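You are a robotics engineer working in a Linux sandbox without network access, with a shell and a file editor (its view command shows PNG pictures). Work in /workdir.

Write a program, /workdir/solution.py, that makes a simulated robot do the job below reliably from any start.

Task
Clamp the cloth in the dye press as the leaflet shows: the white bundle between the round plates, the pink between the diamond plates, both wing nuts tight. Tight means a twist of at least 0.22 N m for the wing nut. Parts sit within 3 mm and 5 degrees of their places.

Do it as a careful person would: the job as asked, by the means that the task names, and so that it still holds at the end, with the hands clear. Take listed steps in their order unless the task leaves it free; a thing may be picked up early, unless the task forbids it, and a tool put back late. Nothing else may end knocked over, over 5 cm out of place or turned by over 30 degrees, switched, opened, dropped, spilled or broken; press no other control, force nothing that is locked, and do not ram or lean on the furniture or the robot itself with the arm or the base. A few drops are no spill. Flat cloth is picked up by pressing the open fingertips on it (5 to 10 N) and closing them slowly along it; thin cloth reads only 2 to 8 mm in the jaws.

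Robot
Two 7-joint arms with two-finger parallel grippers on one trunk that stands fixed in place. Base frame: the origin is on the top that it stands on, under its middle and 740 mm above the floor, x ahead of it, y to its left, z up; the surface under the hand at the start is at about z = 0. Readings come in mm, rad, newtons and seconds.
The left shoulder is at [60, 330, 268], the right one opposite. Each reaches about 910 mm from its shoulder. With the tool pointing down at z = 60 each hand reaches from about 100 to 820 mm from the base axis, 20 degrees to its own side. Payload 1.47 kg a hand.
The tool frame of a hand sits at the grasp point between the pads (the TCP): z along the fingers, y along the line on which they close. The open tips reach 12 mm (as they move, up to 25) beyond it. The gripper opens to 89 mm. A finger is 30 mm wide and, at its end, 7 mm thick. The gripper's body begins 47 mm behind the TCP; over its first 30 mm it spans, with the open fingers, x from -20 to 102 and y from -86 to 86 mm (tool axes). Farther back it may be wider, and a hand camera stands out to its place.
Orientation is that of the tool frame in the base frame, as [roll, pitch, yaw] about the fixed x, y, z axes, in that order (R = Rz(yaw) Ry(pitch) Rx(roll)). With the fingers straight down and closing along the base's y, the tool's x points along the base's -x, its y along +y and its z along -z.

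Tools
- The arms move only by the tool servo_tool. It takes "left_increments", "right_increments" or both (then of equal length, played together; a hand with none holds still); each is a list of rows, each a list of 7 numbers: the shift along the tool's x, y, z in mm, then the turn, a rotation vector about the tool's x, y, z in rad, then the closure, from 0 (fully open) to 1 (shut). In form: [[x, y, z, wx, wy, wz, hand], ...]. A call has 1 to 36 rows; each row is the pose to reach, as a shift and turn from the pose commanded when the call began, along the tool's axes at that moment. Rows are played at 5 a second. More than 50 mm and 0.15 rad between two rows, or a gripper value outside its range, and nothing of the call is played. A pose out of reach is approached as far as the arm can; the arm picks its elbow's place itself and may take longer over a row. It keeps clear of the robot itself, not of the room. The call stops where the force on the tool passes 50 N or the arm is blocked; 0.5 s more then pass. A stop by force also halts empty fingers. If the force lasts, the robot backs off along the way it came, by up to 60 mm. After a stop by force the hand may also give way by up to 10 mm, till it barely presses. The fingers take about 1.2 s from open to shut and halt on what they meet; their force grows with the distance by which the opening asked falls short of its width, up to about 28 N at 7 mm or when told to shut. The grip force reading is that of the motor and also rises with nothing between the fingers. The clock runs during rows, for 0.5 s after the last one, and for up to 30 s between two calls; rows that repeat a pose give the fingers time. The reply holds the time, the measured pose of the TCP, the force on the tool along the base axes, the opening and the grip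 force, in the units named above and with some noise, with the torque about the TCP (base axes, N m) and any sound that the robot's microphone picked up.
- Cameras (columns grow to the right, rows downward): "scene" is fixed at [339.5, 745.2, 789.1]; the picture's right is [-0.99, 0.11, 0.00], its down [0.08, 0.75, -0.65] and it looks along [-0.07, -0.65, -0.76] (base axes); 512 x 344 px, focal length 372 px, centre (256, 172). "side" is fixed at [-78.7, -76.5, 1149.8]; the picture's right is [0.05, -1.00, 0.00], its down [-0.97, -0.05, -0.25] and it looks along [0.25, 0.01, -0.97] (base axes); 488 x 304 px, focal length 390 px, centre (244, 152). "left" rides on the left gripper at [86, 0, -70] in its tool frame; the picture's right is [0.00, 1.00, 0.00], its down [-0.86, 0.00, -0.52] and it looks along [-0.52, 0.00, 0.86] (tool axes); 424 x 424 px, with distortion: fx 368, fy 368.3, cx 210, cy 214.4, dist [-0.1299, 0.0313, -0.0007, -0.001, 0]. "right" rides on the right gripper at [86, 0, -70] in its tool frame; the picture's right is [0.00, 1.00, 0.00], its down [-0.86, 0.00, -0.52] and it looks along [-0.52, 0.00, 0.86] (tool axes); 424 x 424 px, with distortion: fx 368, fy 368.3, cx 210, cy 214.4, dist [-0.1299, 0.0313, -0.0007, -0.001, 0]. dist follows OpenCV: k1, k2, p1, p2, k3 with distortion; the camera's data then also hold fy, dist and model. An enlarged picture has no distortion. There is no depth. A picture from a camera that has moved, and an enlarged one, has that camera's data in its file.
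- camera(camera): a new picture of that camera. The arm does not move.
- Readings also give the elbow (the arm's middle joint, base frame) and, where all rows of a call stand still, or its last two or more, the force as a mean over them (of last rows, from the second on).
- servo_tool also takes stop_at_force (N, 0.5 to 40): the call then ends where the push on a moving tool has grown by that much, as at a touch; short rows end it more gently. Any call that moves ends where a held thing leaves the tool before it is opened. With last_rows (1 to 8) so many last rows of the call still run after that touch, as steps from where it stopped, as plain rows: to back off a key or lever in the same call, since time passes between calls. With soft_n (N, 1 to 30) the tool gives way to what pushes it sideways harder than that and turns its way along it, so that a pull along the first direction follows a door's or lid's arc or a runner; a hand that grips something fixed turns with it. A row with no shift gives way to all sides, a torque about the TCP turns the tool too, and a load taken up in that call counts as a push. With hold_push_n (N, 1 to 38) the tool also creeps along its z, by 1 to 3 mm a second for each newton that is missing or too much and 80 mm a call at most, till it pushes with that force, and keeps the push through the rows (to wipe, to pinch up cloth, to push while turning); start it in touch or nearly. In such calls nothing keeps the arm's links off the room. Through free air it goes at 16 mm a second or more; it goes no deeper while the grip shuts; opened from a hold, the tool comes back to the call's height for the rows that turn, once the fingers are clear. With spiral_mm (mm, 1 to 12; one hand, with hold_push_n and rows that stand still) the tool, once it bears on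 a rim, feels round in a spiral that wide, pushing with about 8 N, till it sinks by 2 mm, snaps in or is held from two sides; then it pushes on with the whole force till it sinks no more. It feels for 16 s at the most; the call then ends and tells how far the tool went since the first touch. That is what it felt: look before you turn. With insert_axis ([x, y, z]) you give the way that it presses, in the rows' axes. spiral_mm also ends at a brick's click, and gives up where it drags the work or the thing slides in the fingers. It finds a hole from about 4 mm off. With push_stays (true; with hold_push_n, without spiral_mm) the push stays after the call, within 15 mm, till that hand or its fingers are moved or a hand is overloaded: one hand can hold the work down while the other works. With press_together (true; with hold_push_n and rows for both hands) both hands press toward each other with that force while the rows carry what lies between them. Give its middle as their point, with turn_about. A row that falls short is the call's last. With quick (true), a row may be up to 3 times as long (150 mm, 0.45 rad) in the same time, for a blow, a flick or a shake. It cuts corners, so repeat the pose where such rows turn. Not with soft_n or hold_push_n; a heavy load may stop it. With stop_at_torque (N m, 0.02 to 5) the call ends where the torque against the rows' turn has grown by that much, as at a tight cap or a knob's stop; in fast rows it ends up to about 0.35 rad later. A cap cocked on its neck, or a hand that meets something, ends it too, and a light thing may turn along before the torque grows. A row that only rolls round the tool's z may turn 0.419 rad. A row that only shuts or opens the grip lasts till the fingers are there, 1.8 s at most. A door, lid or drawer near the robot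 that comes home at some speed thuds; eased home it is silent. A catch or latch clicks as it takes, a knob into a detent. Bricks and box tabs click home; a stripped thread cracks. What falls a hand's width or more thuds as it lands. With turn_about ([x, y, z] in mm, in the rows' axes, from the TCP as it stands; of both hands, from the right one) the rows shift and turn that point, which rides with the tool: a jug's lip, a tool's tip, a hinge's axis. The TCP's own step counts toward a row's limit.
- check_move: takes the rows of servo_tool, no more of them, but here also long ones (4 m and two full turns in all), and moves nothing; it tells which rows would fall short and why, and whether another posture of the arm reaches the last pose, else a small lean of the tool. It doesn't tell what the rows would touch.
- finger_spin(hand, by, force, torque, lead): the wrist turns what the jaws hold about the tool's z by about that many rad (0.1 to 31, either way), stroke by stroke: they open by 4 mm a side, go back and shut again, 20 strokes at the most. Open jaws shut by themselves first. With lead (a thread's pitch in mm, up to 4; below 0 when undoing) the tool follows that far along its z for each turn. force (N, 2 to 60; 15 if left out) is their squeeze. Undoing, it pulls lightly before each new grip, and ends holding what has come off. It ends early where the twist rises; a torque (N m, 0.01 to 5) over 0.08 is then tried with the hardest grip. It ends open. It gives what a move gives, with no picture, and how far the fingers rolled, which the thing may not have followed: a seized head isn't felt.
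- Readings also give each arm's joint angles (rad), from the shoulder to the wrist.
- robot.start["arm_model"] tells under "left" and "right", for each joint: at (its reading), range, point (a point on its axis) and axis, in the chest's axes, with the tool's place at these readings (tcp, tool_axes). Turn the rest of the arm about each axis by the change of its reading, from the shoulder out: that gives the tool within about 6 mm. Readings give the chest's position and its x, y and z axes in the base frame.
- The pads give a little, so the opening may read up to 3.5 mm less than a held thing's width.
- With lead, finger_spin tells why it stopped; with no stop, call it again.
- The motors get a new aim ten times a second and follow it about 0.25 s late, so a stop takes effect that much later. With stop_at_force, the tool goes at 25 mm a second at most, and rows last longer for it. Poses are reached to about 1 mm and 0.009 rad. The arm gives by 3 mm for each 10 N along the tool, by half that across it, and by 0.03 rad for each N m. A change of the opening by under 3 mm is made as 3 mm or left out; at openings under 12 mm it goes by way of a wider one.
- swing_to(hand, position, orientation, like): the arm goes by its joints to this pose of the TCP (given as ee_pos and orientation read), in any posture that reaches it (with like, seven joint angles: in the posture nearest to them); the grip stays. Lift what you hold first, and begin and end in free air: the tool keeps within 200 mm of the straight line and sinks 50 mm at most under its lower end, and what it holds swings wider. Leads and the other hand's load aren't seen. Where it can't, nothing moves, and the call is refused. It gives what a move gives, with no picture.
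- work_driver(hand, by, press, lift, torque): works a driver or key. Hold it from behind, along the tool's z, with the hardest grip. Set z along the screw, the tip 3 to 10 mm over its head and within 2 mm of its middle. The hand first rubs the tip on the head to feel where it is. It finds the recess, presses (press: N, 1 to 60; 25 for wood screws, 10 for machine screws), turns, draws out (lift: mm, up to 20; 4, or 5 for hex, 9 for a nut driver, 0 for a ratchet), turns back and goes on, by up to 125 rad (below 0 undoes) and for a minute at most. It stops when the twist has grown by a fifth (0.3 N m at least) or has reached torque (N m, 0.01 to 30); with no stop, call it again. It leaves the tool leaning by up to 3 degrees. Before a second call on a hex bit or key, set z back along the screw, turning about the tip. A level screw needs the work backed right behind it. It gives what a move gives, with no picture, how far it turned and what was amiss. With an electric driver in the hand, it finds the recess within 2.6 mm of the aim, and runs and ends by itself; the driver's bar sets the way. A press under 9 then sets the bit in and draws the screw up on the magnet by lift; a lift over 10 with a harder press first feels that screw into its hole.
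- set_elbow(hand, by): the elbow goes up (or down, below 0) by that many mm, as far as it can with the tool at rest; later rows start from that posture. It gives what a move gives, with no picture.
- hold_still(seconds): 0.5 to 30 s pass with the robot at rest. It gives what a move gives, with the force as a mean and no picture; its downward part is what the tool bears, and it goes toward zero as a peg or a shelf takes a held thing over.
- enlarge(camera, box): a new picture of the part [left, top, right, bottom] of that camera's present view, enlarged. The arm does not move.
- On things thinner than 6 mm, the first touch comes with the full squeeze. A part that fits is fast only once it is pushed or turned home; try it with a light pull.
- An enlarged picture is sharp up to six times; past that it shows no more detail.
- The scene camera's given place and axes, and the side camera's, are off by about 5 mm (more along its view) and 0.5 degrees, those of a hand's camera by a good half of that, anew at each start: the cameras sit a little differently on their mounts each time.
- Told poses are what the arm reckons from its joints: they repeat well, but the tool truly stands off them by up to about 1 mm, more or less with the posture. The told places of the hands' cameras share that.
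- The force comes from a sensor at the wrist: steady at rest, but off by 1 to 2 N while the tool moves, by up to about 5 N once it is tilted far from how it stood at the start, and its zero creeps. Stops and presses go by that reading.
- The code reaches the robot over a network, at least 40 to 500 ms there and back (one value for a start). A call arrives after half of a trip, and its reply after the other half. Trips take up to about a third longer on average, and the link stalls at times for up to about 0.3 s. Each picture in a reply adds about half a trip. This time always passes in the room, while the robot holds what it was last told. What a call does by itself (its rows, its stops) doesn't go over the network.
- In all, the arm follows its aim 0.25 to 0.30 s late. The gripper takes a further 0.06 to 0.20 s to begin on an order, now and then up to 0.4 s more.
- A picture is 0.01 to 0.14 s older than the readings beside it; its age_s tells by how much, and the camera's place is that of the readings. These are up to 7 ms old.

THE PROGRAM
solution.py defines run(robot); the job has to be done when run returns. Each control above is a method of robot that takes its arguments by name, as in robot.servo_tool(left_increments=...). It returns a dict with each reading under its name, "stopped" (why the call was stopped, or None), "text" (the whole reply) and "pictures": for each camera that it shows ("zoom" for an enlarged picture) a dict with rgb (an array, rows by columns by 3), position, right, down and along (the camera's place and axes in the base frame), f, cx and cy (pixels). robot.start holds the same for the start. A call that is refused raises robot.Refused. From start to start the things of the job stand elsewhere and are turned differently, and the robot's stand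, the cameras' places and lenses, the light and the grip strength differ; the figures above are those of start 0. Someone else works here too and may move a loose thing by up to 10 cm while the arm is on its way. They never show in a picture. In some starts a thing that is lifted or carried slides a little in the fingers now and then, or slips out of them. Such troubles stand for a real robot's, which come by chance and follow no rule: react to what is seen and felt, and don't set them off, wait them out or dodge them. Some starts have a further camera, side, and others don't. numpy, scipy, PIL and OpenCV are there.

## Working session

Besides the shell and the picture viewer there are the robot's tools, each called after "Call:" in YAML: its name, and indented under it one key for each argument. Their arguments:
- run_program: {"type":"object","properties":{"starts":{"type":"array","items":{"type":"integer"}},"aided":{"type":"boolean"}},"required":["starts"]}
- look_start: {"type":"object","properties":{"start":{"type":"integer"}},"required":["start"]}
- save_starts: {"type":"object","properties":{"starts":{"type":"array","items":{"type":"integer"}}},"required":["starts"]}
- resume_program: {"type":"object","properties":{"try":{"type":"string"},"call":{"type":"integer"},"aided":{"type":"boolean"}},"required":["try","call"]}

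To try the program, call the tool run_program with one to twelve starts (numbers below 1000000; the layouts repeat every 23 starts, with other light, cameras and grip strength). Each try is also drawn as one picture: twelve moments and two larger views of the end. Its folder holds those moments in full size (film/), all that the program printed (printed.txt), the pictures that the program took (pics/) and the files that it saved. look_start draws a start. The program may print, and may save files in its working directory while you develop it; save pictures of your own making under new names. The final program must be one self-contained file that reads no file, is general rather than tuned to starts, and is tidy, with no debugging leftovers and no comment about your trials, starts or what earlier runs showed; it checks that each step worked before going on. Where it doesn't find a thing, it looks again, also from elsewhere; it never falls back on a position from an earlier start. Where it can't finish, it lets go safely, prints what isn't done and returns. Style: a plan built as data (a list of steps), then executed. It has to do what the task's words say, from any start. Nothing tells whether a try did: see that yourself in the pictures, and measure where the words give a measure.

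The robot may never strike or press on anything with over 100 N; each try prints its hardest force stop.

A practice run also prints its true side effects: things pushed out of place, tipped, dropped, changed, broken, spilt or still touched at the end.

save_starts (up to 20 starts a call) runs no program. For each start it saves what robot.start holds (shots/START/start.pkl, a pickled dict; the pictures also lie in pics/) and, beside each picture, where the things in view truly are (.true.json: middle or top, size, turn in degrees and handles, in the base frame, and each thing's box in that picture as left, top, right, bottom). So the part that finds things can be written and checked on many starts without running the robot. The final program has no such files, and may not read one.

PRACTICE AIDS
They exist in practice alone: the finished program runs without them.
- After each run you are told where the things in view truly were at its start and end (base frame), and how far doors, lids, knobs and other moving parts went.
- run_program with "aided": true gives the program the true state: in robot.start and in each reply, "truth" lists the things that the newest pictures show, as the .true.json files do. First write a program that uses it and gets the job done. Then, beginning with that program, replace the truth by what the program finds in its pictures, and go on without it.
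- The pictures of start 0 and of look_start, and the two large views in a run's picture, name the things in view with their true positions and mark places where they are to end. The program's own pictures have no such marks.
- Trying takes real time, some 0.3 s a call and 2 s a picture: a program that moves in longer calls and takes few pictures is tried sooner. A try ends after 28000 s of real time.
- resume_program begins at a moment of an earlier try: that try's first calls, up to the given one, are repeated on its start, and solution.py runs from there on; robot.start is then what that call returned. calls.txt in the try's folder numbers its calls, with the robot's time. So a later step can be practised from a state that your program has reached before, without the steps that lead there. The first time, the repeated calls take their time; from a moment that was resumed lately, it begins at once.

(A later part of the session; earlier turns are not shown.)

Call:
run_program:
  starts: [143,144,145,146,147,148,149,150,151,152,153,154]

```text
start 143: the program ran to its end; ended at 980 s after 743 calls; force stops 0; side effects: none; picture: runs/047_start143/film.png
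truly, at the start (base frame, mm): dye press base middle [227.0, 0.0, 59.0], turned -90.0 degrees; round plate middle [215.0, 209.0, 5.0], turned -99.0 degrees; white cloth bundle middle [277.0, 397.0, 9.0], turned -133.0 degrees; round plate middle [365.0, 221.0, 5.0], turned -123.0 degrees; diamond plate middle [90.0, -130.0, 5.0], turned -110.0 degrees; pink cloth bundle middle [338.0, -399.0, 9.0], turned 135.0 degrees; diamond plate middle [333.0, -217.0, 5.0], turned -69.0 degrees; clamp bar middle [105.0, 110.0, 6.0], turned -84.0 degrees; thick washer middle [370.0, 106.0, 4.0], turned 6.0 degrees; thick washer middle [322.0, 91.0, 4.0], turned -17.0 degrees; wing nut middle [354.0, 41.0, 10.0], turned 10.0 degrees; wing nut middle [335.0, -17.0, 8.0], turned 116.0 degrees; leaflet middle [519.0, -99.0, 133.0], turned -85.0 degrees; sealed dye tub middle [515.0, -380.0, 42.0], turned -74.0 degrees; sealed dye tub middle [515.0, 380.0, 42.0], turned -101.0 degrees
truly, at the end (base frame, mm): dye press base middle [227.0, 0.0, 59.0], turned -90.0 degrees; round plate middle [227.0, 0.0, 42.0], turned -90.0 degrees; white cloth bundle middle [226.0, -1.0, 29.0], turned 89.0 degrees; round plate middle [226.0, 0.0, 16.0], turned -90.0 degrees; diamond plate middle [226.0, -1.0, 78.0], turned 89.0 degrees; pink cloth bundle middle [226.0, 0.0, 65.0], turned -91.0 degrees; diamond plate middle [226.0, 0.0, 51.0], turned -90.0 degrees; clamp bar middle [226.0, -1.0, 89.0], turned -91.0 degrees; thick washer middle [225.0, -69.0, 99.0], turned -19.0 degrees; thick washer middle [226.0, 68.0, 99.0], turned -37.0 degrees; wing nut middle [226.0, -68.0, 113.0], turned -68.0 degrees; wing nut middle [227.0, 68.0, 113.0], turned 38.0 degrees; sealed dye tub middle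 [355.0, 550.0, 42.0], turned -110.0 degrees; sealed dye tub middle [355.0, -550.0, 42.0], turned -83.0 degrees
tighten the first wing nut: tight at 0.57 N m
tighten the second wing nut: tight at 0.57 N m

start 144: the program ran to its end; ended at 1284 s after 872 calls; force stops 0; side effects: none; picture: runs/047_start144/film.png
truly, at the start (base frame, mm): dye press base middle [186.0, -50.0, 59.0], turned -91.0 degrees; round plate middle [150.0, 144.0, 5.0], turned -92.0 degrees; white cloth bundle middle [326.0, 354.0, 9.0], turned 161.0 degrees; round plate middle [307.0, 116.0, 5.0], turned -77.0 degrees; diamond plate middle [158.0, -249.0, 5.0], turned -91.0 degrees; pink cloth bundle middle [148.0, -442.0, 9.0], turned 9.0 degrees; diamond plate middle [320.0, -246.0, 5.0], turned -91.0 degrees; clamp bar middle [-31.0, -160.0, 6.0], turned -107.0 degrees; thick washer middle [37.0, 126.0, 4.0], turned 169.0 degrees; thick washer middle [274.0, -99.0, 4.0], turned -42.0 degrees; wing nut middle [328.0, -51.0, 8.0], turned 108.0 degrees; wing nut middle [264.0, -24.0, 10.0], turned -6.0 degrees; leaflet middle [534.0, -2.0, 133.0], turned -87.0 degrees; sealed dye tub middle [465.0, 330.0, 42.0], turned -101.0 degrees; sealed dye tub middle [465.0, -430.0, 42.0], turned -74.0 degrees
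truly, at the end (base frame, mm): dye press base middle [184.0, -50.0, 59.0], turned -93.0 degrees; round plate middle [183.0, -50.0, 42.0], turned 87.0 degrees; white cloth bundle middle [184.0, -49.0, 29.0], turned 87.0 degrees; round plate middle [185.0, -49.0, 16.0], turned -93.0 degrees; diamond plate middle [183.0, -50.0, 78.0], turned -93.0 degrees; pink cloth bundle middle [184.0, -50.0, 65.0], turned 87.0 degrees; diamond plate middle [184.0, -49.0, 51.0], turned -93.0 degrees; clamp bar middle [183.0, -50.0, 89.0], turned -93.0 degrees; thick washer middle [187.0, 18.0, 99.0], turned 69.0 degrees; thick washer middle [180.0, -118.0, 99.0], turned -86.0 degrees; wing nut middle [188.0, 18.0, 113.0], turned 35.0 degrees; wing nut middle [180.0, -118.0, 113.0], turned 62.0 degrees; sealed dye tub middle [305.0, -600.0, 42.0], turned -83.0 degrees; sealed dye tub middle [305.0, 500.0, 42.0], turned -110.0 degrees; wound wool ball middle [285.0, 920.0, 32.0], turned 60.0 degrees
put on the second wing nut: the wing nut slipped out of the fingers
tighten the first wing nut: tight at 0.62 N m
tighten the second wing nut: tight at 0.55 N m

start 145: the program ran to its end; ended at 1135 s after 827 calls; force stops 0; side effects: none; picture: runs/047_start145/film.png
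truly, at the start (base frame, mm): dye press base middle [222.0, 207.0, 59.0], turned 94.0 degrees; round plate middle [198.0, 415.0, 5.0], turned -102.0 degrees; white cloth bundle middle [352.0, 595.0, 9.0], turned -89.0 degrees; round plate middle [321.0, 420.0, 5.0], turned -90.0 degrees; diamond plate middle [127.0, -24.0, 5.0], turned -81.0 degrees; pink cloth bundle middle [185.0, -190.0, 9.0], turned 169.0 degrees; diamond plate middle [280.0, -3.0, 5.0], turned -79.0 degrees; clamp bar middle [410.0, -8.0, 6.0], turned 87.0 degrees; thick washer middle [446.0, 348.0, 4.0], turned -84.0 degrees; thick washer middle [406.0, 212.0, 4.0], turned 118.0 degrees; wing nut middle [300.0, 284.0, 8.0], turned 100.0 degrees; wing nut middle [312.0, 123.0, 10.0], turned 13.0 degrees; leaflet middle [588.0, 153.0, 133.0], turned -94.0 degrees; sealed dye tub middle [515.0, 580.0, 42.0], turned -101.0 degrees; sealed dye tub middle [515.0, -180.0, 42.0], turned -74.0 degrees; sealed dye tub middle [355.0, 750.0, 42.0], turned -110.0 degrees
truly, at the end (base frame, mm): dye press base middle [225.0, 166.0, 59.0], turned 95.0 degrees; round plate middle [225.0, 165.0, 42.0], turned 95.0 degrees; white cloth bundle middle [225.0, 165.0, 29.0], turned 95.0 degrees; round plate middle [226.0, 165.0, 16.0], turned 95.0 degrees; diamond plate middle [225.0, 165.0, 78.0], turned -85.0 degrees; pink cloth bundle middle [225.0, 165.0, 65.0], turned 96.0 degrees; diamond plate middle [225.0, 165.0, 51.0], turned -85.0 degrees; clamp bar middle [225.0, 166.0, 89.0], turned 95.0 degrees; thick washer middle [218.0, 234.0, 99.0], turned -102.0 degrees; thick washer middle [230.0, 99.0, 99.0], turned 93.0 degrees; wing nut middle [219.0, 233.0, 113.0], turned -131.0 degrees; wing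 nut middle [231.0, 98.0, 113.0], turned -63.0 degrees; sealed dye tub middle [355.0, 750.0, 42.0], turned -110.0 degrees; sealed dye tub middle [515.0, 580.0, 42.0], turned -101.0 degrees
tighten the first wing nut: tight at 0.60 N m
tighten the second wing nut: tight at 0.58 N m

start 146: the program ran to its end; ended at 1405 s after 853 calls; force stops 0; side effects: none; picture: runs/047_start146/film.png
truly, at the start (base frame, mm): dye press base middle [156.0, 68.0, 59.0], turned -72.0 degrees; round plate middle [165.0, 287.0, 5.0], turned -93.0 degrees; white cloth bundle middle [162.0, 436.0, 9.0], turned -38.0 degrees; round plate middle [296.0, 268.0, 5.0], turned -102.0 degrees; diamond plate middle [106.0, -154.0, 5.0], turned -82.0 degrees; pink cloth bundle middle [301.0, -352.0, 9.0], turned -91.0 degrees; diamond plate middle [232.0, -177.0, 5.0], turned -102.0 degrees; clamp bar middle [335.0, -140.0, 6.0], turned 80.0 degrees; thick washer middle [340.0, 73.0, 4.0], turned -33.0 degrees; thick washer middle [267.0, 69.0, 4.0], turned 24.0 degrees; wing nut middle [311.0, 131.0, 10.0], turned 9.0 degrees; wing nut middle [271.0, 29.0, 10.0], turned 4.0 degrees; leaflet middle [526.0, -31.0, 133.0], turned -95.0 degrees; sealed dye tub middle [465.0, 430.0, 42.0], turned -101.0 degrees; sealed dye tub middle [555.0, 600.0, 42.0], turned -92.0 degrees; sealed dye tub middle [305.0, 600.0, 42.0], turned -110.0 degrees
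truly, at the end (base frame, mm): dye press base middle [155.0, 71.0, 59.0], turned -72.0 degrees; round plate middle [155.0, 72.0, 42.0], turned -72.0 degrees; white cloth bundle middle [156.0, 70.0, 29.0], turned 108.0 degrees; round plate middle [155.0, 71.0, 16.0], turned -72.0 degrees; diamond plate middle [155.0, 71.0, 78.0], turned -73.0 degrees; pink cloth bundle middle [153.0, 71.0, 65.0], turned 108.0 degrees; diamond plate middle [154.0, 71.0, 51.0], turned -72.0 degrees; clamp bar middle [155.0, 71.0, 89.0], turned 108.0 degrees; thick washer middle [134.0, 135.0, 99.0], turned -30.0 degrees; thick washer middle [175.0, 6.0, 99.0], turned 54.0 degrees; wing nut middle [134.0, 135.0, 113.0], turned -31.0 degrees; wing nut middle [176.0, 6.0, 113.0], turned 85.0 degrees; sealed dye tub middle [305.0, 600.0, 42.0], turned -110.0 degrees; sealed dye tub middle [305.0, -500.0, 42.0], turned -83.0 degrees
second diamond plate: the diamond plate slipped out of the fingers
tighten the first wing nut: tight at 0.66 N m
tighten the second wing nut: tight at 0.59 N m

start 147: the program ran to its end; ended at 1165 s after 825 calls; force stops 0; side effects: none; picture: runs/047_start147/film.png
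truly, at the start (base frame, mm): dye press base middle [145.0, 10.0, 59.0], turned 114.0 degrees; round plate middle [173.0, 233.0, 5.0], turned -97.0 degrees; white cloth bundle middle [353.0, 421.0, 9.0], turned -74.0 degrees; round plate middle [408.0, 191.0, 5.0], turned -59.0 degrees; diamond plate middle [117.0, -191.0, 5.0], turned -98.0 degrees; pink cloth bundle middle [262.0, -448.0, 9.0], turned -89.0 degrees; diamond plate middle [232.0, -227.0, 5.0], turned -80.0 degrees; clamp bar middle [405.0, 3.0, 6.0], turned -75.0 degrees; thick washer middle [442.0, -193.0, 4.0], turned -97.0 degrees; thick washer middle [395.0, -134.0, 4.0], turned -97.0 degrees; wing nut middle [253.0, 83.0, 8.0], turned -95.0 degrees; wing nut middle [277.0, -58.0, 10.0], turned 28.0 degrees; leaflet middle [597.0, -95.0, 133.0], turned -87.0 degrees; sealed dye tub middle [515.0, -380.0, 42.0], turned -74.0 degrees; sealed dye tub middle [355.0, -550.0, 42.0], turned -83.0 degrees; sealed dye tub middle [515.0, 380.0, 42.0], turned -101.0 degrees
truly, at the end (base frame, mm): dye press base middle [152.0, -13.0, 59.0], turned 111.0 degrees; round plate middle [152.0, -14.0, 42.0], turned -69.0 degrees; white cloth bundle middle [151.0, -13.0, 29.0], turned 110.0 degrees; round plate middle [152.0, -13.0, 15.0], turned 110.0 degrees; diamond plate middle [151.0, -14.0, 78.0], turned 110.0 degrees; pink cloth bundle middle [150.0, -13.0, 65.0], turned 110.0 degrees; diamond plate middle [153.0, -14.0, 51.0], turned -69.0 degrees; clamp bar middle [151.0, -14.0, 88.0], turned -70.0 degrees; thick washer middle [127.0, 50.0, 98.0], turned -39.0 degrees; thick washer middle [175.0, -77.0, 99.0], turned -45.0 degrees; wing nut middle [128.0, 50.0, 112.0], turned -97.0 degrees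; wing nut middle [176.0, -77.0, 113.0], turned 23.0 degrees; sealed dye tub middle [355.0, -550.0, 42.0], turned -83.0 degrees; sealed dye tub middle [355.0, 550.0, 42.0], turned -110.0 degrees
tighten the first wing nut: tight at 0.51 N m
tighten the second wing nut: tight at 0.63 N m

start 148: the program ran to its end; ended at 1148 s after 866 calls; force stops 0; side effects: none; picture: runs/047_start148/film.png
truly, at the start (base frame, mm): dye press base middle [178.0, -147.0, 59.0], turned -176.0 degrees; round plate middle [144.0, 14.0, 5.0], turned -67.0 degrees; white cloth bundle middle [208.0, 204.0, 9.0], turned 23.0 degrees; round plate middle [269.0, 7.0, 5.0], turned -72.0 degrees; diamond plate middle [171.0, -348.0, 5.0], turned -70.0 degrees; pink cloth bundle middle [183.0, -499.0, 9.0], turned -52.0 degrees; diamond plate middle [284.0, -400.0, 5.0], turned -95.0 degrees; clamp bar middle [407.0, -344.0, 6.0], turned 117.0 degrees; thick washer middle [311.0, -109.0, 4.0], turned 68.0 degrees; thick washer middle [391.0, 56.0, 4.0], turned 28.0 degrees; wing nut middle [397.0, -203.0, 10.0], turned 16.0 degrees; wing nut middle [315.0, -183.0, 8.0], turned 144.0 degrees; leaflet middle [589.0, -173.0, 133.0], turned -87.0 degrees; sealed dye tub middle [515.0, -580.0, 42.0], turned -74.0 degrees; sealed dye tub middle [515.0, 180.0, 42.0], turned -101.0 degrees
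truly, at the end (base frame, mm): dye press base middle [214.0, -145.0, 59.0], turned -174.0 degrees; round plate middle [215.0, -144.0, 42.0], turned -174.0 degrees; white cloth bundle middle [214.0, -144.0, 29.0], turned 6.0 degrees; round plate middle [214.0, -144.0, 16.0], turned 6.0 degrees; diamond plate middle [214.0, -145.0, 78.0], turned 6.0 degrees; pink cloth bundle middle [214.0, -144.0, 65.0], turned 6.0 degrees; diamond plate middle [214.0, -144.0, 51.0], turned 6.0 degrees; clamp bar middle [214.0, -144.0, 89.0], turned -174.0 degrees; thick washer middle [282.0, -137.0, 99.0], turned 105.0 degrees; thick washer middle [147.0, -151.0, 99.0], turned 66.0 degrees; wing nut middle [281.0, -137.0, 113.0], turned -22.0 degrees; wing nut middle [146.0, -152.0, 113.0], turned -84.0 degrees; sealed dye tub middle [355.0, -750.0, 42.0], turned -83.0 degrees; wound wool ball middle [335.0, 770.0, 32.0], turned 60.0 degrees; sealed dye tub middle [515.0, -580.0, 42.0], turned -74.0 degrees
second diamond plate: the diamond plate slipped out of the fingers
tighten the first wing nut: tight at 0.51 N m
tighten the second wing nut: tight at 0.54 N m

start 149: the program ran to its end; ended at 1078 s after 754 calls; force stops 0; side effects: none; picture: runs/047_start149/film.png
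truly, at the start (base frame, mm): dye press base middle [159.0, 69.0, 59.0], turned 7.0 degrees; round plate middle [173.0, 260.0, 5.0], turned -68.0 degrees; white cloth bundle middle [262.0, 434.0, 9.0], turned -177.0 degrees; round plate middle [287.0, 304.0, 5.0], turned -97.0 degrees; diamond plate middle [138.0, -120.0, 5.0], turned -128.0 degrees; pink cloth bundle middle [248.0, -334.0, 9.0], turned 162.0 degrees; diamond plate middle [300.0, -133.0, 5.0], turned -95.0 degrees; clamp bar middle [420.0, 165.0, 6.0], turned 96.0 degrees; thick washer middle [388.0, 336.0, 4.0], turned -54.0 degrees; thick washer middle [367.0, -99.0, 4.0], turned 74.0 degrees; wing nut middle [329.0, 110.0, 10.0], turned 22.0 degrees; wing nut middle [370.0, 7.0, 10.0], turned 22.0 degrees; leaflet middle [583.0, 44.0, 133.0], turned -94.0 degrees; sealed dye tub middle [515.0, -280.0, 42.0], turned -74.0 degrees; sealed dye tub middle [515.0, 480.0, 42.0], turned -101.0 degrees; sealed dye tub middle [355.0, -450.0, 42.0], turned -83.0 degrees
truly, at the end (base frame, mm): dye press base middle [159.0, 69.0, 59.0], turned 8.0 degrees; round plate middle [159.0, 69.0, 42.0], turned 8.0 degrees; white cloth bundle middle [158.0, 69.0, 29.0], turned -172.0 degrees; round plate middle [159.0, 70.0, 16.0], turned -172.0 degrees; diamond plate middle [159.0, 69.0, 78.0], turned -172.0 degrees; pink cloth bundle middle [159.0, 69.0, 65.0], turned -172.0 degrees; diamond plate middle [159.0, 69.0, 51.0], turned 8.0 degrees; clamp bar middle [159.0, 70.0, 89.0], turned -172.0 degrees; thick washer middle [226.0, 79.0, 99.0], turned -134.0 degrees; thick washer middle [92.0, 61.0, 99.0], turned 21.0 degrees; wing nut middle [226.0, 78.0, 113.0], turned -138.0 degrees; wing nut middle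 [91.0, 60.0, 113.0], turned -49.0 degrees; sealed dye tub middle [355.0, 650.0, 42.0], turned -110.0 degrees; sealed dye tub middle [355.0, -450.0, 42.0], turned -83.0 degrees
second round plate: the round plate slipped out of the fingers
tighten the first wing nut: tight at 0.43 N m
tighten the second wing nut: tight at 0.56 N m

start 150: the program ran to its end; ended at 1102 s after 781 calls; force stops 0; side effects: none; picture: runs/047_start150/film.png
truly, at the start (base frame, mm): dye press base middle [211.0, -13.0, 59.0], turned -75.0 degrees; round plate middle [214.0, 189.0, 5.0], turned -91.0 degrees; white cloth bundle middle [353.0, 354.0, 9.0], turned 104.0 degrees; round plate middle [334.0, 205.0, 5.0], turned -104.0 degrees; diamond plate middle [189.0, -221.0, 5.0], turned -119.0 degrees; pink cloth bundle middle [376.0, -397.0, 9.0], turned -125.0 degrees; diamond plate middle [331.0, -209.0, 5.0], turned -100.0 degrees; clamp bar middle [377.0, 18.0, 6.0], turned -92.0 degrees; thick washer middle [51.0, 137.0, 4.0], turned 173.0 degrees; thick washer middle [82.0, -35.0, 4.0], turned 44.0 degrees; wing nut middle [314.0, 18.0, 10.0], turned 19.0 degrees; wing nut middle [316.0, -50.0, 10.0], turned 20.0 degrees; leaflet middle [564.0, 89.0, 133.0], turned -104.0 degrees; sealed dye tub middle [515.0, 380.0, 42.0], turned -101.0 degrees; sealed dye tub middle [515.0, -380.0, 42.0], turned -74.0 degrees
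truly, at the end (base frame, mm): dye press base middle [211.0, -13.0, 59.0], turned -77.0 degrees; round plate middle [211.0, -12.0, 42.0], turned -78.0 degrees; white cloth bundle middle [211.0, -13.0, 29.0], turned 104.0 degrees; round plate middle [211.0, -13.0, 16.0], turned -77.0 degrees; diamond plate middle [210.0, -14.0, 78.0], turned 103.0 degrees; pink cloth bundle middle [210.0, -13.0, 65.0], turned -77.0 degrees; diamond plate middle [211.0, -13.0, 51.0], turned -77.0 degrees; clamp bar middle [210.0, -13.0, 89.0], turned -77.0 degrees; thick washer middle [224.0, -79.0, 99.0], turned -96.0 degrees; thick washer middle [195.0, 53.0, 99.0], turned 46.0 degrees; wing nut middle [226.0, -79.0, 113.0], turned -76.0 degrees; wing nut middle [195.0, 53.0, 113.0], turned -168.0 degrees; sealed dye tub middle [355.0, 550.0, 42.0], turned -110.0 degrees; sealed dye tub middle [355.0, -550.0, 42.0], turned -83.0 degrees; wound wool ball middle [335.0, 970.0, 32.0], turned 60.0 degrees
tighten the first wing nut: tight at 0.54 N m
tighten the second wing nut: tight at 0.50 N m

start 151: the program ran to its end; ended at 1367 s after 982 calls; force stops 0; side effects: none; picture: runs/047_start151/film.png
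truly, at the start (base frame, mm): dye press base middle [173.0, 36.0, 59.0], turned -80.0 degrees; round plate middle [158.0, 265.0, 5.0], turned -85.0 degrees; white cloth bundle middle [158.0, 513.0, 9.0], turned 30.0 degrees; round plate middle [265.0, 269.0, 5.0], turned -103.0 degrees; diamond plate middle [86.0, -173.0, 5.0], turned -115.0 degrees; pink cloth bundle middle [216.0, -323.0, 9.0], turned -105.0 degrees; diamond plate middle [226.0, -172.0, 5.0], turned -94.0 degrees; clamp bar middle [366.0, -55.0, 6.0], turned 82.0 degrees; thick washer middle [51.0, 130.0, 4.0], turned -70.0 degrees; thick washer middle [83.0, 81.0, 4.0], turned -8.0 degrees; wing nut middle [318.0, 101.0, 10.0], turned -30.0 degrees; wing nut middle [292.0, -19.0, 10.0], turned -22.0 degrees; leaflet middle [545.0, 2.0, 133.0], turned -89.0 degrees; sealed dye tub middle [465.0, 430.0, 42.0], turned -101.0 degrees; sealed dye tub middle [465.0, -330.0, 42.0], turned -74.0 degrees; sealed dye tub middle [305.0, 600.0, 42.0], turned -110.0 degrees
truly, at the end (base frame, mm): dye press base middle [172.0, 35.0, 59.0], turned -82.0 degrees; round plate middle [172.0, 35.0, 42.0], turned 98.0 degrees; white cloth bundle middle [172.0, 35.0, 29.0], turned -82.0 degrees; round plate middle [172.0, 35.0, 16.0], turned -82.0 degrees; diamond plate middle [171.0, 35.0, 78.0], turned -82.0 degrees; pink cloth bundle middle [171.0, 36.0, 65.0], turned -82.0 degrees; diamond plate middle [171.0, 35.0, 51.0], turned -82.0 degrees; clamp bar middle [171.0, 35.0, 89.0], turned 98.0 degrees; thick washer middle [181.0, -32.0, 99.0], turned -171.0 degrees; thick washer middle [161.0, 102.0, 99.0], turned -79.0 degrees; wing nut middle [182.0, -32.0, 113.0], turned 76.0 degrees; wing nut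 middle [162.0, 102.0, 113.0], turned -7.0 degrees; sealed dye tub middle [305.0, 600.0, 42.0], turned -110.0 degrees; sealed dye tub middle [305.0, -500.0, 42.0], turned -83.0 degrees
second washer: the fingers met something above the washer
tighten the first wing nut: tight at 0.76 N m
tighten the second wing nut: tight at 0.67 N m

start 152: the program ran to its end; ended at 1050 s after 751 calls; force stops 0; side effects: none; picture: runs/047_start152/film.png
truly, at the start (base frame, mm): dye press base middle [223.0, 7.0, 59.0], turned -89.0 degrees; round plate middle [195.0, 230.0, 5.0], turned -107.0 degrees; white cloth bundle middle [296.0, 387.0, 9.0], turned -79.0 degrees; round plate middle [344.0, 222.0, 5.0], turned -72.0 degrees; diamond plate middle [111.0, -134.0, 5.0], turned -68.0 degrees; pink cloth bundle middle [193.0, -418.0, 9.0], turned 112.0 degrees; diamond plate middle [369.0, -208.0, 5.0], turned -87.0 degrees; clamp bar middle [396.0, 29.0, 6.0], turned -88.0 degrees; thick washer middle [51.0, 113.0, 4.0], turned 50.0 degrees; thick washer middle [117.0, -4.0, 4.0], turned -70.0 degrees; wing nut middle [302.0, -24.0, 10.0], turned -4.0 degrees; wing nut middle [332.0, -96.0, 10.0], turned -1.0 degrees; leaflet middle [603.0, -14.0, 133.0], turned -91.0 degrees; sealed dye tub middle [515.0, 380.0, 42.0], turned -101.0 degrees; sealed dye tub middle [515.0, -380.0, 42.0], turned -74.0 degrees; sealed dye tub middle [355.0, 550.0, 42.0], turned -110.0 degrees
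truly, at the end (base frame, mm): dye press base middle [219.0, 6.0, 59.0], turned -92.0 degrees; round plate middle [218.0, 5.0, 42.0], turned -92.0 degrees; white cloth bundle middle [219.0, 5.0, 29.0], turned 88.0 degrees; round plate middle [219.0, 5.0, 16.0], turned -92.0 degrees; diamond plate middle [218.0, 5.0, 78.0], turned -92.0 degrees; pink cloth bundle middle [220.0, 7.0, 65.0], turned -92.0 degrees; diamond plate middle [220.0, 6.0, 51.0], turned -92.0 degrees; clamp bar middle [218.0, 6.0, 89.0], turned -92.0 degrees; thick washer middle [216.0, -62.0, 99.0], turned -27.0 degrees; thick washer middle [221.0, 74.0, 99.0], turned -163.0 degrees; wing nut middle [221.0, 74.0, 113.0], turned -20.0 degrees; wing nut middle [217.0, -62.0, 113.0], turned 66.0 degrees; sealed dye tub middle [355.0, -550.0, 42.0], turned -83.0 degrees; sealed dye tub middle [355.0, 550.0, 42.0], turned -110.0 degrees
tighten the first wing nut: tight at 0.69 N m
tighten the second wing nut: tight at 0.65 N m

start 153: the program ran to its end; ended at 1066 s after 781 calls; force stops 0; side effects: none; picture: runs/047_start153/film.png
truly, at the start (base frame, mm): dye press base middle [187.0, 77.0, 59.0], turned 86.0 degrees; round plate middle [181.0, 309.0, 5.0], turned 68.0 degrees; white cloth bundle middle [194.0, 503.0, 9.0], turned -90.0 degrees; round plate middle [314.0, 283.0, 5.0], turned -100.0 degrees; diamond plate middle [150.0, -130.0, 5.0], turned -117.0 degrees; pink cloth bundle middle [199.0, -312.0, 9.0], turned -57.0 degrees; diamond plate middle [373.0, -118.0, 5.0], turned -115.0 degrees; clamp bar middle [370.0, 100.0, 6.0], turned -90.0 degrees; thick washer middle [474.0, 245.0, 4.0], turned 133.0 degrees; thick washer middle [436.0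, 95.0, 4.0], turned -9.0 degrees; wing nut middle [300.0, 111.0, 8.0], turned -1.0 degrees; wing nut middle [294.0, 0.0, 10.0], turned -4.0 degrees; leaflet middle [618.0, 74.0, 133.0], turned -90.0 degrees; sealed dye tub middle [515.0, -280.0, 42.0], turned -74.0 degrees; sealed dye tub middle [515.0, 480.0, 42.0], turned -101.0 degrees
truly, at the end (base frame, mm): dye press base middle [187.0, 78.0, 59.0], turned 86.0 degrees; round plate middle [188.0, 78.0, 42.0], turned -94.0 degrees; white cloth bundle middle [188.0, 77.0, 29.0], turned 86.0 degrees; round plate middle [187.0, 77.0, 15.0], turned -94.0 degrees; diamond plate middle [187.0, 78.0, 78.0], turned 86.0 degrees; pink cloth bundle middle [187.0, 77.0, 65.0], turned 86.0 degrees; diamond plate middle [186.0, 78.0, 51.0], turned -94.0 degrees; clamp bar middle [187.0, 77.0, 89.0], turned -94.0 degrees; thick washer middle [192.0, 145.0, 99.0], turned 126.0 degrees; thick washer middle [182.0, 9.0, 99.0], turned -57.0 degrees; wing nut middle [191.0, 145.0, 113.0], turned -83.0 degrees; wing nut middle [182.0, 10.0, 113.0], turned -35.0 degrees; sealed dye tub middle [355.0, -450.0, 42.0], turned -83.0 degrees
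tighten the first wing nut: tight at 0.46 N m
tighten the second wing nut: tight at 0.52 N m

start 154: the program ran to its end; ended at 1160 s after 806 calls; force stops 0; side effects: none; picture: runs/047_start154/film.png
truly, at the start (base frame, mm): dye press base middle [170.0, -14.0, 59.0], turned -61.0 degrees; round plate middle [224.0, 232.0, 5.0], turned -88.0 degrees; white cloth bundle middle [264.0, 400.0, 9.0], turned -41.0 degrees; round plate middle [295.0, 215.0, 5.0], turned -90.0 degrees; diamond plate middle [168.0, -213.0, 5.0], turned -82.0 degrees; pink cloth bundle middle [252.0, -348.0, 9.0], turned -90.0 degrees; diamond plate middle [315.0, -177.0, 5.0], turned -87.0 degrees; clamp bar middle [413.0, -114.0, 6.0], turned -108.0 degrees; thick washer middle [25.0, 197.0, 4.0], turned -81.0 degrees; thick washer middle [360.0, 107.0, 4.0], turned 154.0 degrees; wing nut middle [322.0, 40.0, 10.0], turned -19.0 degrees; wing nut middle [304.0, -38.0, 8.0], turned -163.0 degrees; sealed dye tub middle [515.0, 380.0, 42.0], turned -101.0 degrees; leaflet middle [600.0, 58.0, 133.0], turned -94.0 degrees; sealed dye tub middle [355.0, 550.0, 42.0], turned -110.0 degrees; sealed dye tub middle [515.0, -380.0, 42.0], turned -74.0 degrees
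truly, at the end (base frame, mm): dye press base middle [170.0, -14.0, 59.0], turned -61.0 degrees; round plate middle [171.0, -13.0, 42.0], turned -61.0 degrees; white cloth bundle middle [172.0, -14.0, 29.0], turned -61.0 degrees; round plate middle [171.0, -14.0, 16.0], turned -61.0 degrees; diamond plate middle [170.0, -14.0, 78.0], turned -61.0 degrees; pink cloth bundle middle [171.0, -12.0, 65.0], turned -61.0 degrees; diamond plate middle [171.0, -13.0, 51.0], turned -61.0 degrees; clamp bar middle [170.0, -15.0, 89.0], turned -61.0 degrees; thick washer middle [137.0, 45.0, 99.0], turned -92.0 degrees; thick washer middle [203.0, -74.0, 99.0], turned -165.0 degrees; wing nut middle [204.0, -74.0, 113.0], turned -83.0 degrees; wing nut middle [137.0, 45.0, 113.0], turned -172.0 degrees; sealed dye tub middle [355.0, 550.0, 42.0], turned -110.0 degrees; sealed dye tub middle [355.0, -550.0, 42.0], turned -83.0 degrees
clamp bar: the clamp bar slipped out of the fingers
tighten the first wing nut: tight at 0.52 N m
tighten the second wing nut: tight at 0.53 N m
```

```bash
cd /workdir; grep -n -E "log\(|#D|pickle|imwrite|open\(" solution.py | cut -c1-120; ls runs/047_start151/film; paste <(grep -E "camera|enlarge" runs/047_start151/calls.txt) <(ls runs/047_start151/pics | grep png | grep -v ^000 | sort -n) | awk '{printf "%s:%s:%s ", $1,$2,$5}' | cut -c1150-
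```

```text
369:        logs = np.log(self.rgb + 8)
417:        image = np.log(self.rgb[..., :2].mean(2) + 4)
00_0s.png
01_40s.png
02_115s.png
03_165s.png
04_229s.png
05_320s.png
06_489s.png
07_675s.png
08_835s.png
09_978s.png
10_1205s.png
11_1367s.png
:451_zoom.png 416:534.9:457_right.png 419:537.7:460_zoom.png 430:551.2:472_zoom.png 444:568.4:486_zoom.png 468:615.8:512_right.png 472:620.0:516_right.png 483:627.3:527_right.png 487:632.1:531_right.png 512:687.0:558_right.png 516:691.2:562_right.png 527:698.4:573_right.png 531:703.2:577_right.png 556:756.4:604_right.png 560:760.7:608_right.png 570:767.9:618_right.png 574:773.4:622_right.png 584:785.4:632_right.png 587:788.4:635_zoom.png 596:798.5:645_zoom.png 600:803.4:649_right.png 604:808.2:653_right.png 609:813.8:658_right.png 613:820.4:662_right.png 649:832.4:698_right.png 652:836.2:702_zoom.png 671:859.7:721_right.png 674:862.8:724_zoom.png 685:875.0:735_zoom.png 697:892.3:748_zoom.png 703:898.1:754_right.png 706:901.1:757_zoom.png 717:914.5:768_zoom.png 733:932.4:785_zoom.png 739:938.4:791_right.png 742:941.2:794_zoom.png 753:954.8:805_zoom.png 768:971.6:820_zoom.png 773:975.4:825_zoom.png 833:1092.1:888_zoom.png 921:1267.4:978_zoom.png 961:1333.4:1019_zoom.png 
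```

View /workdir/runs/047_start151/film.png

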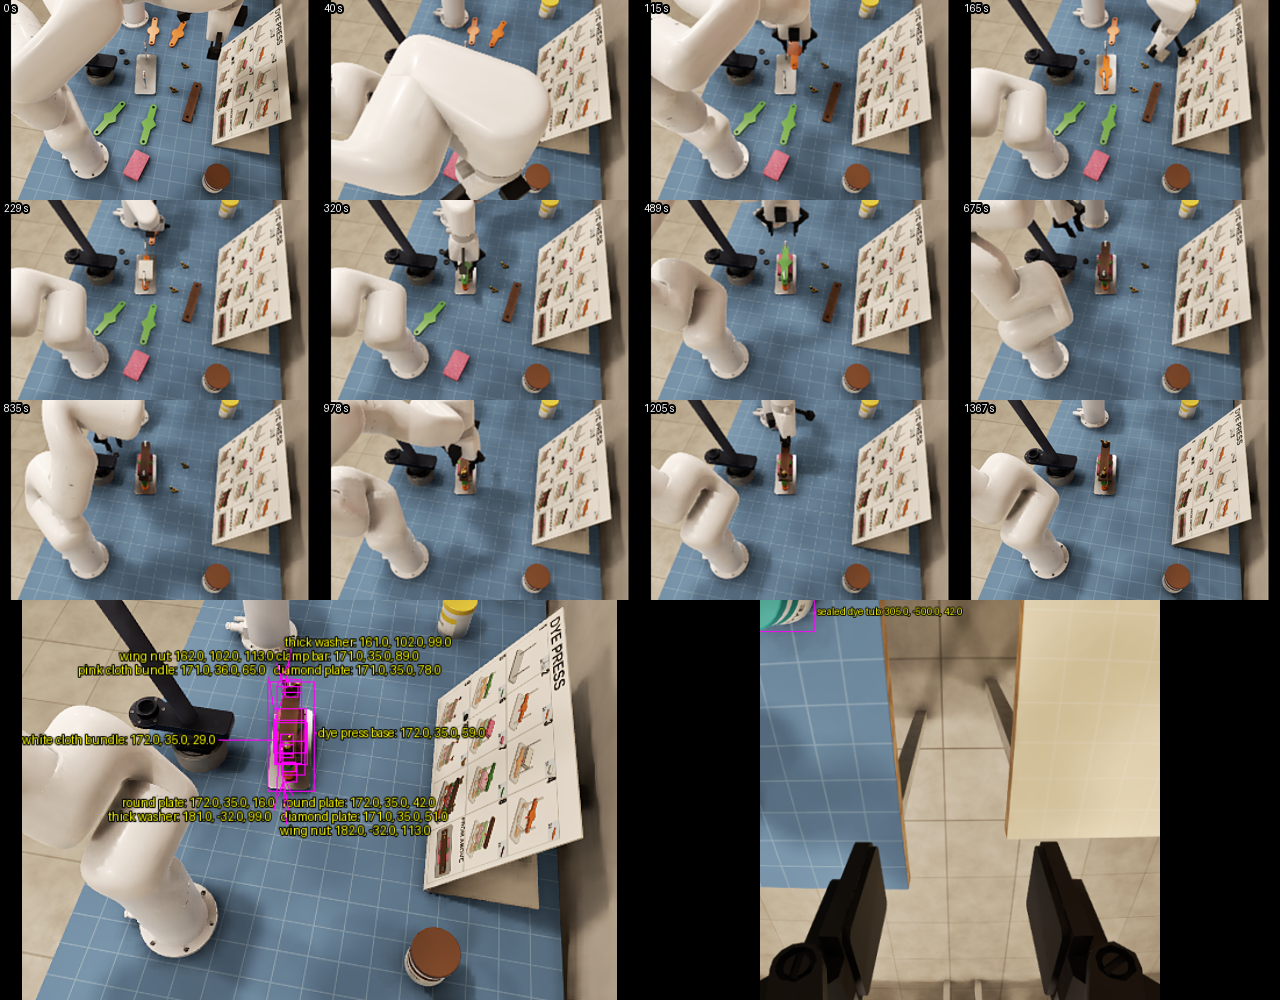

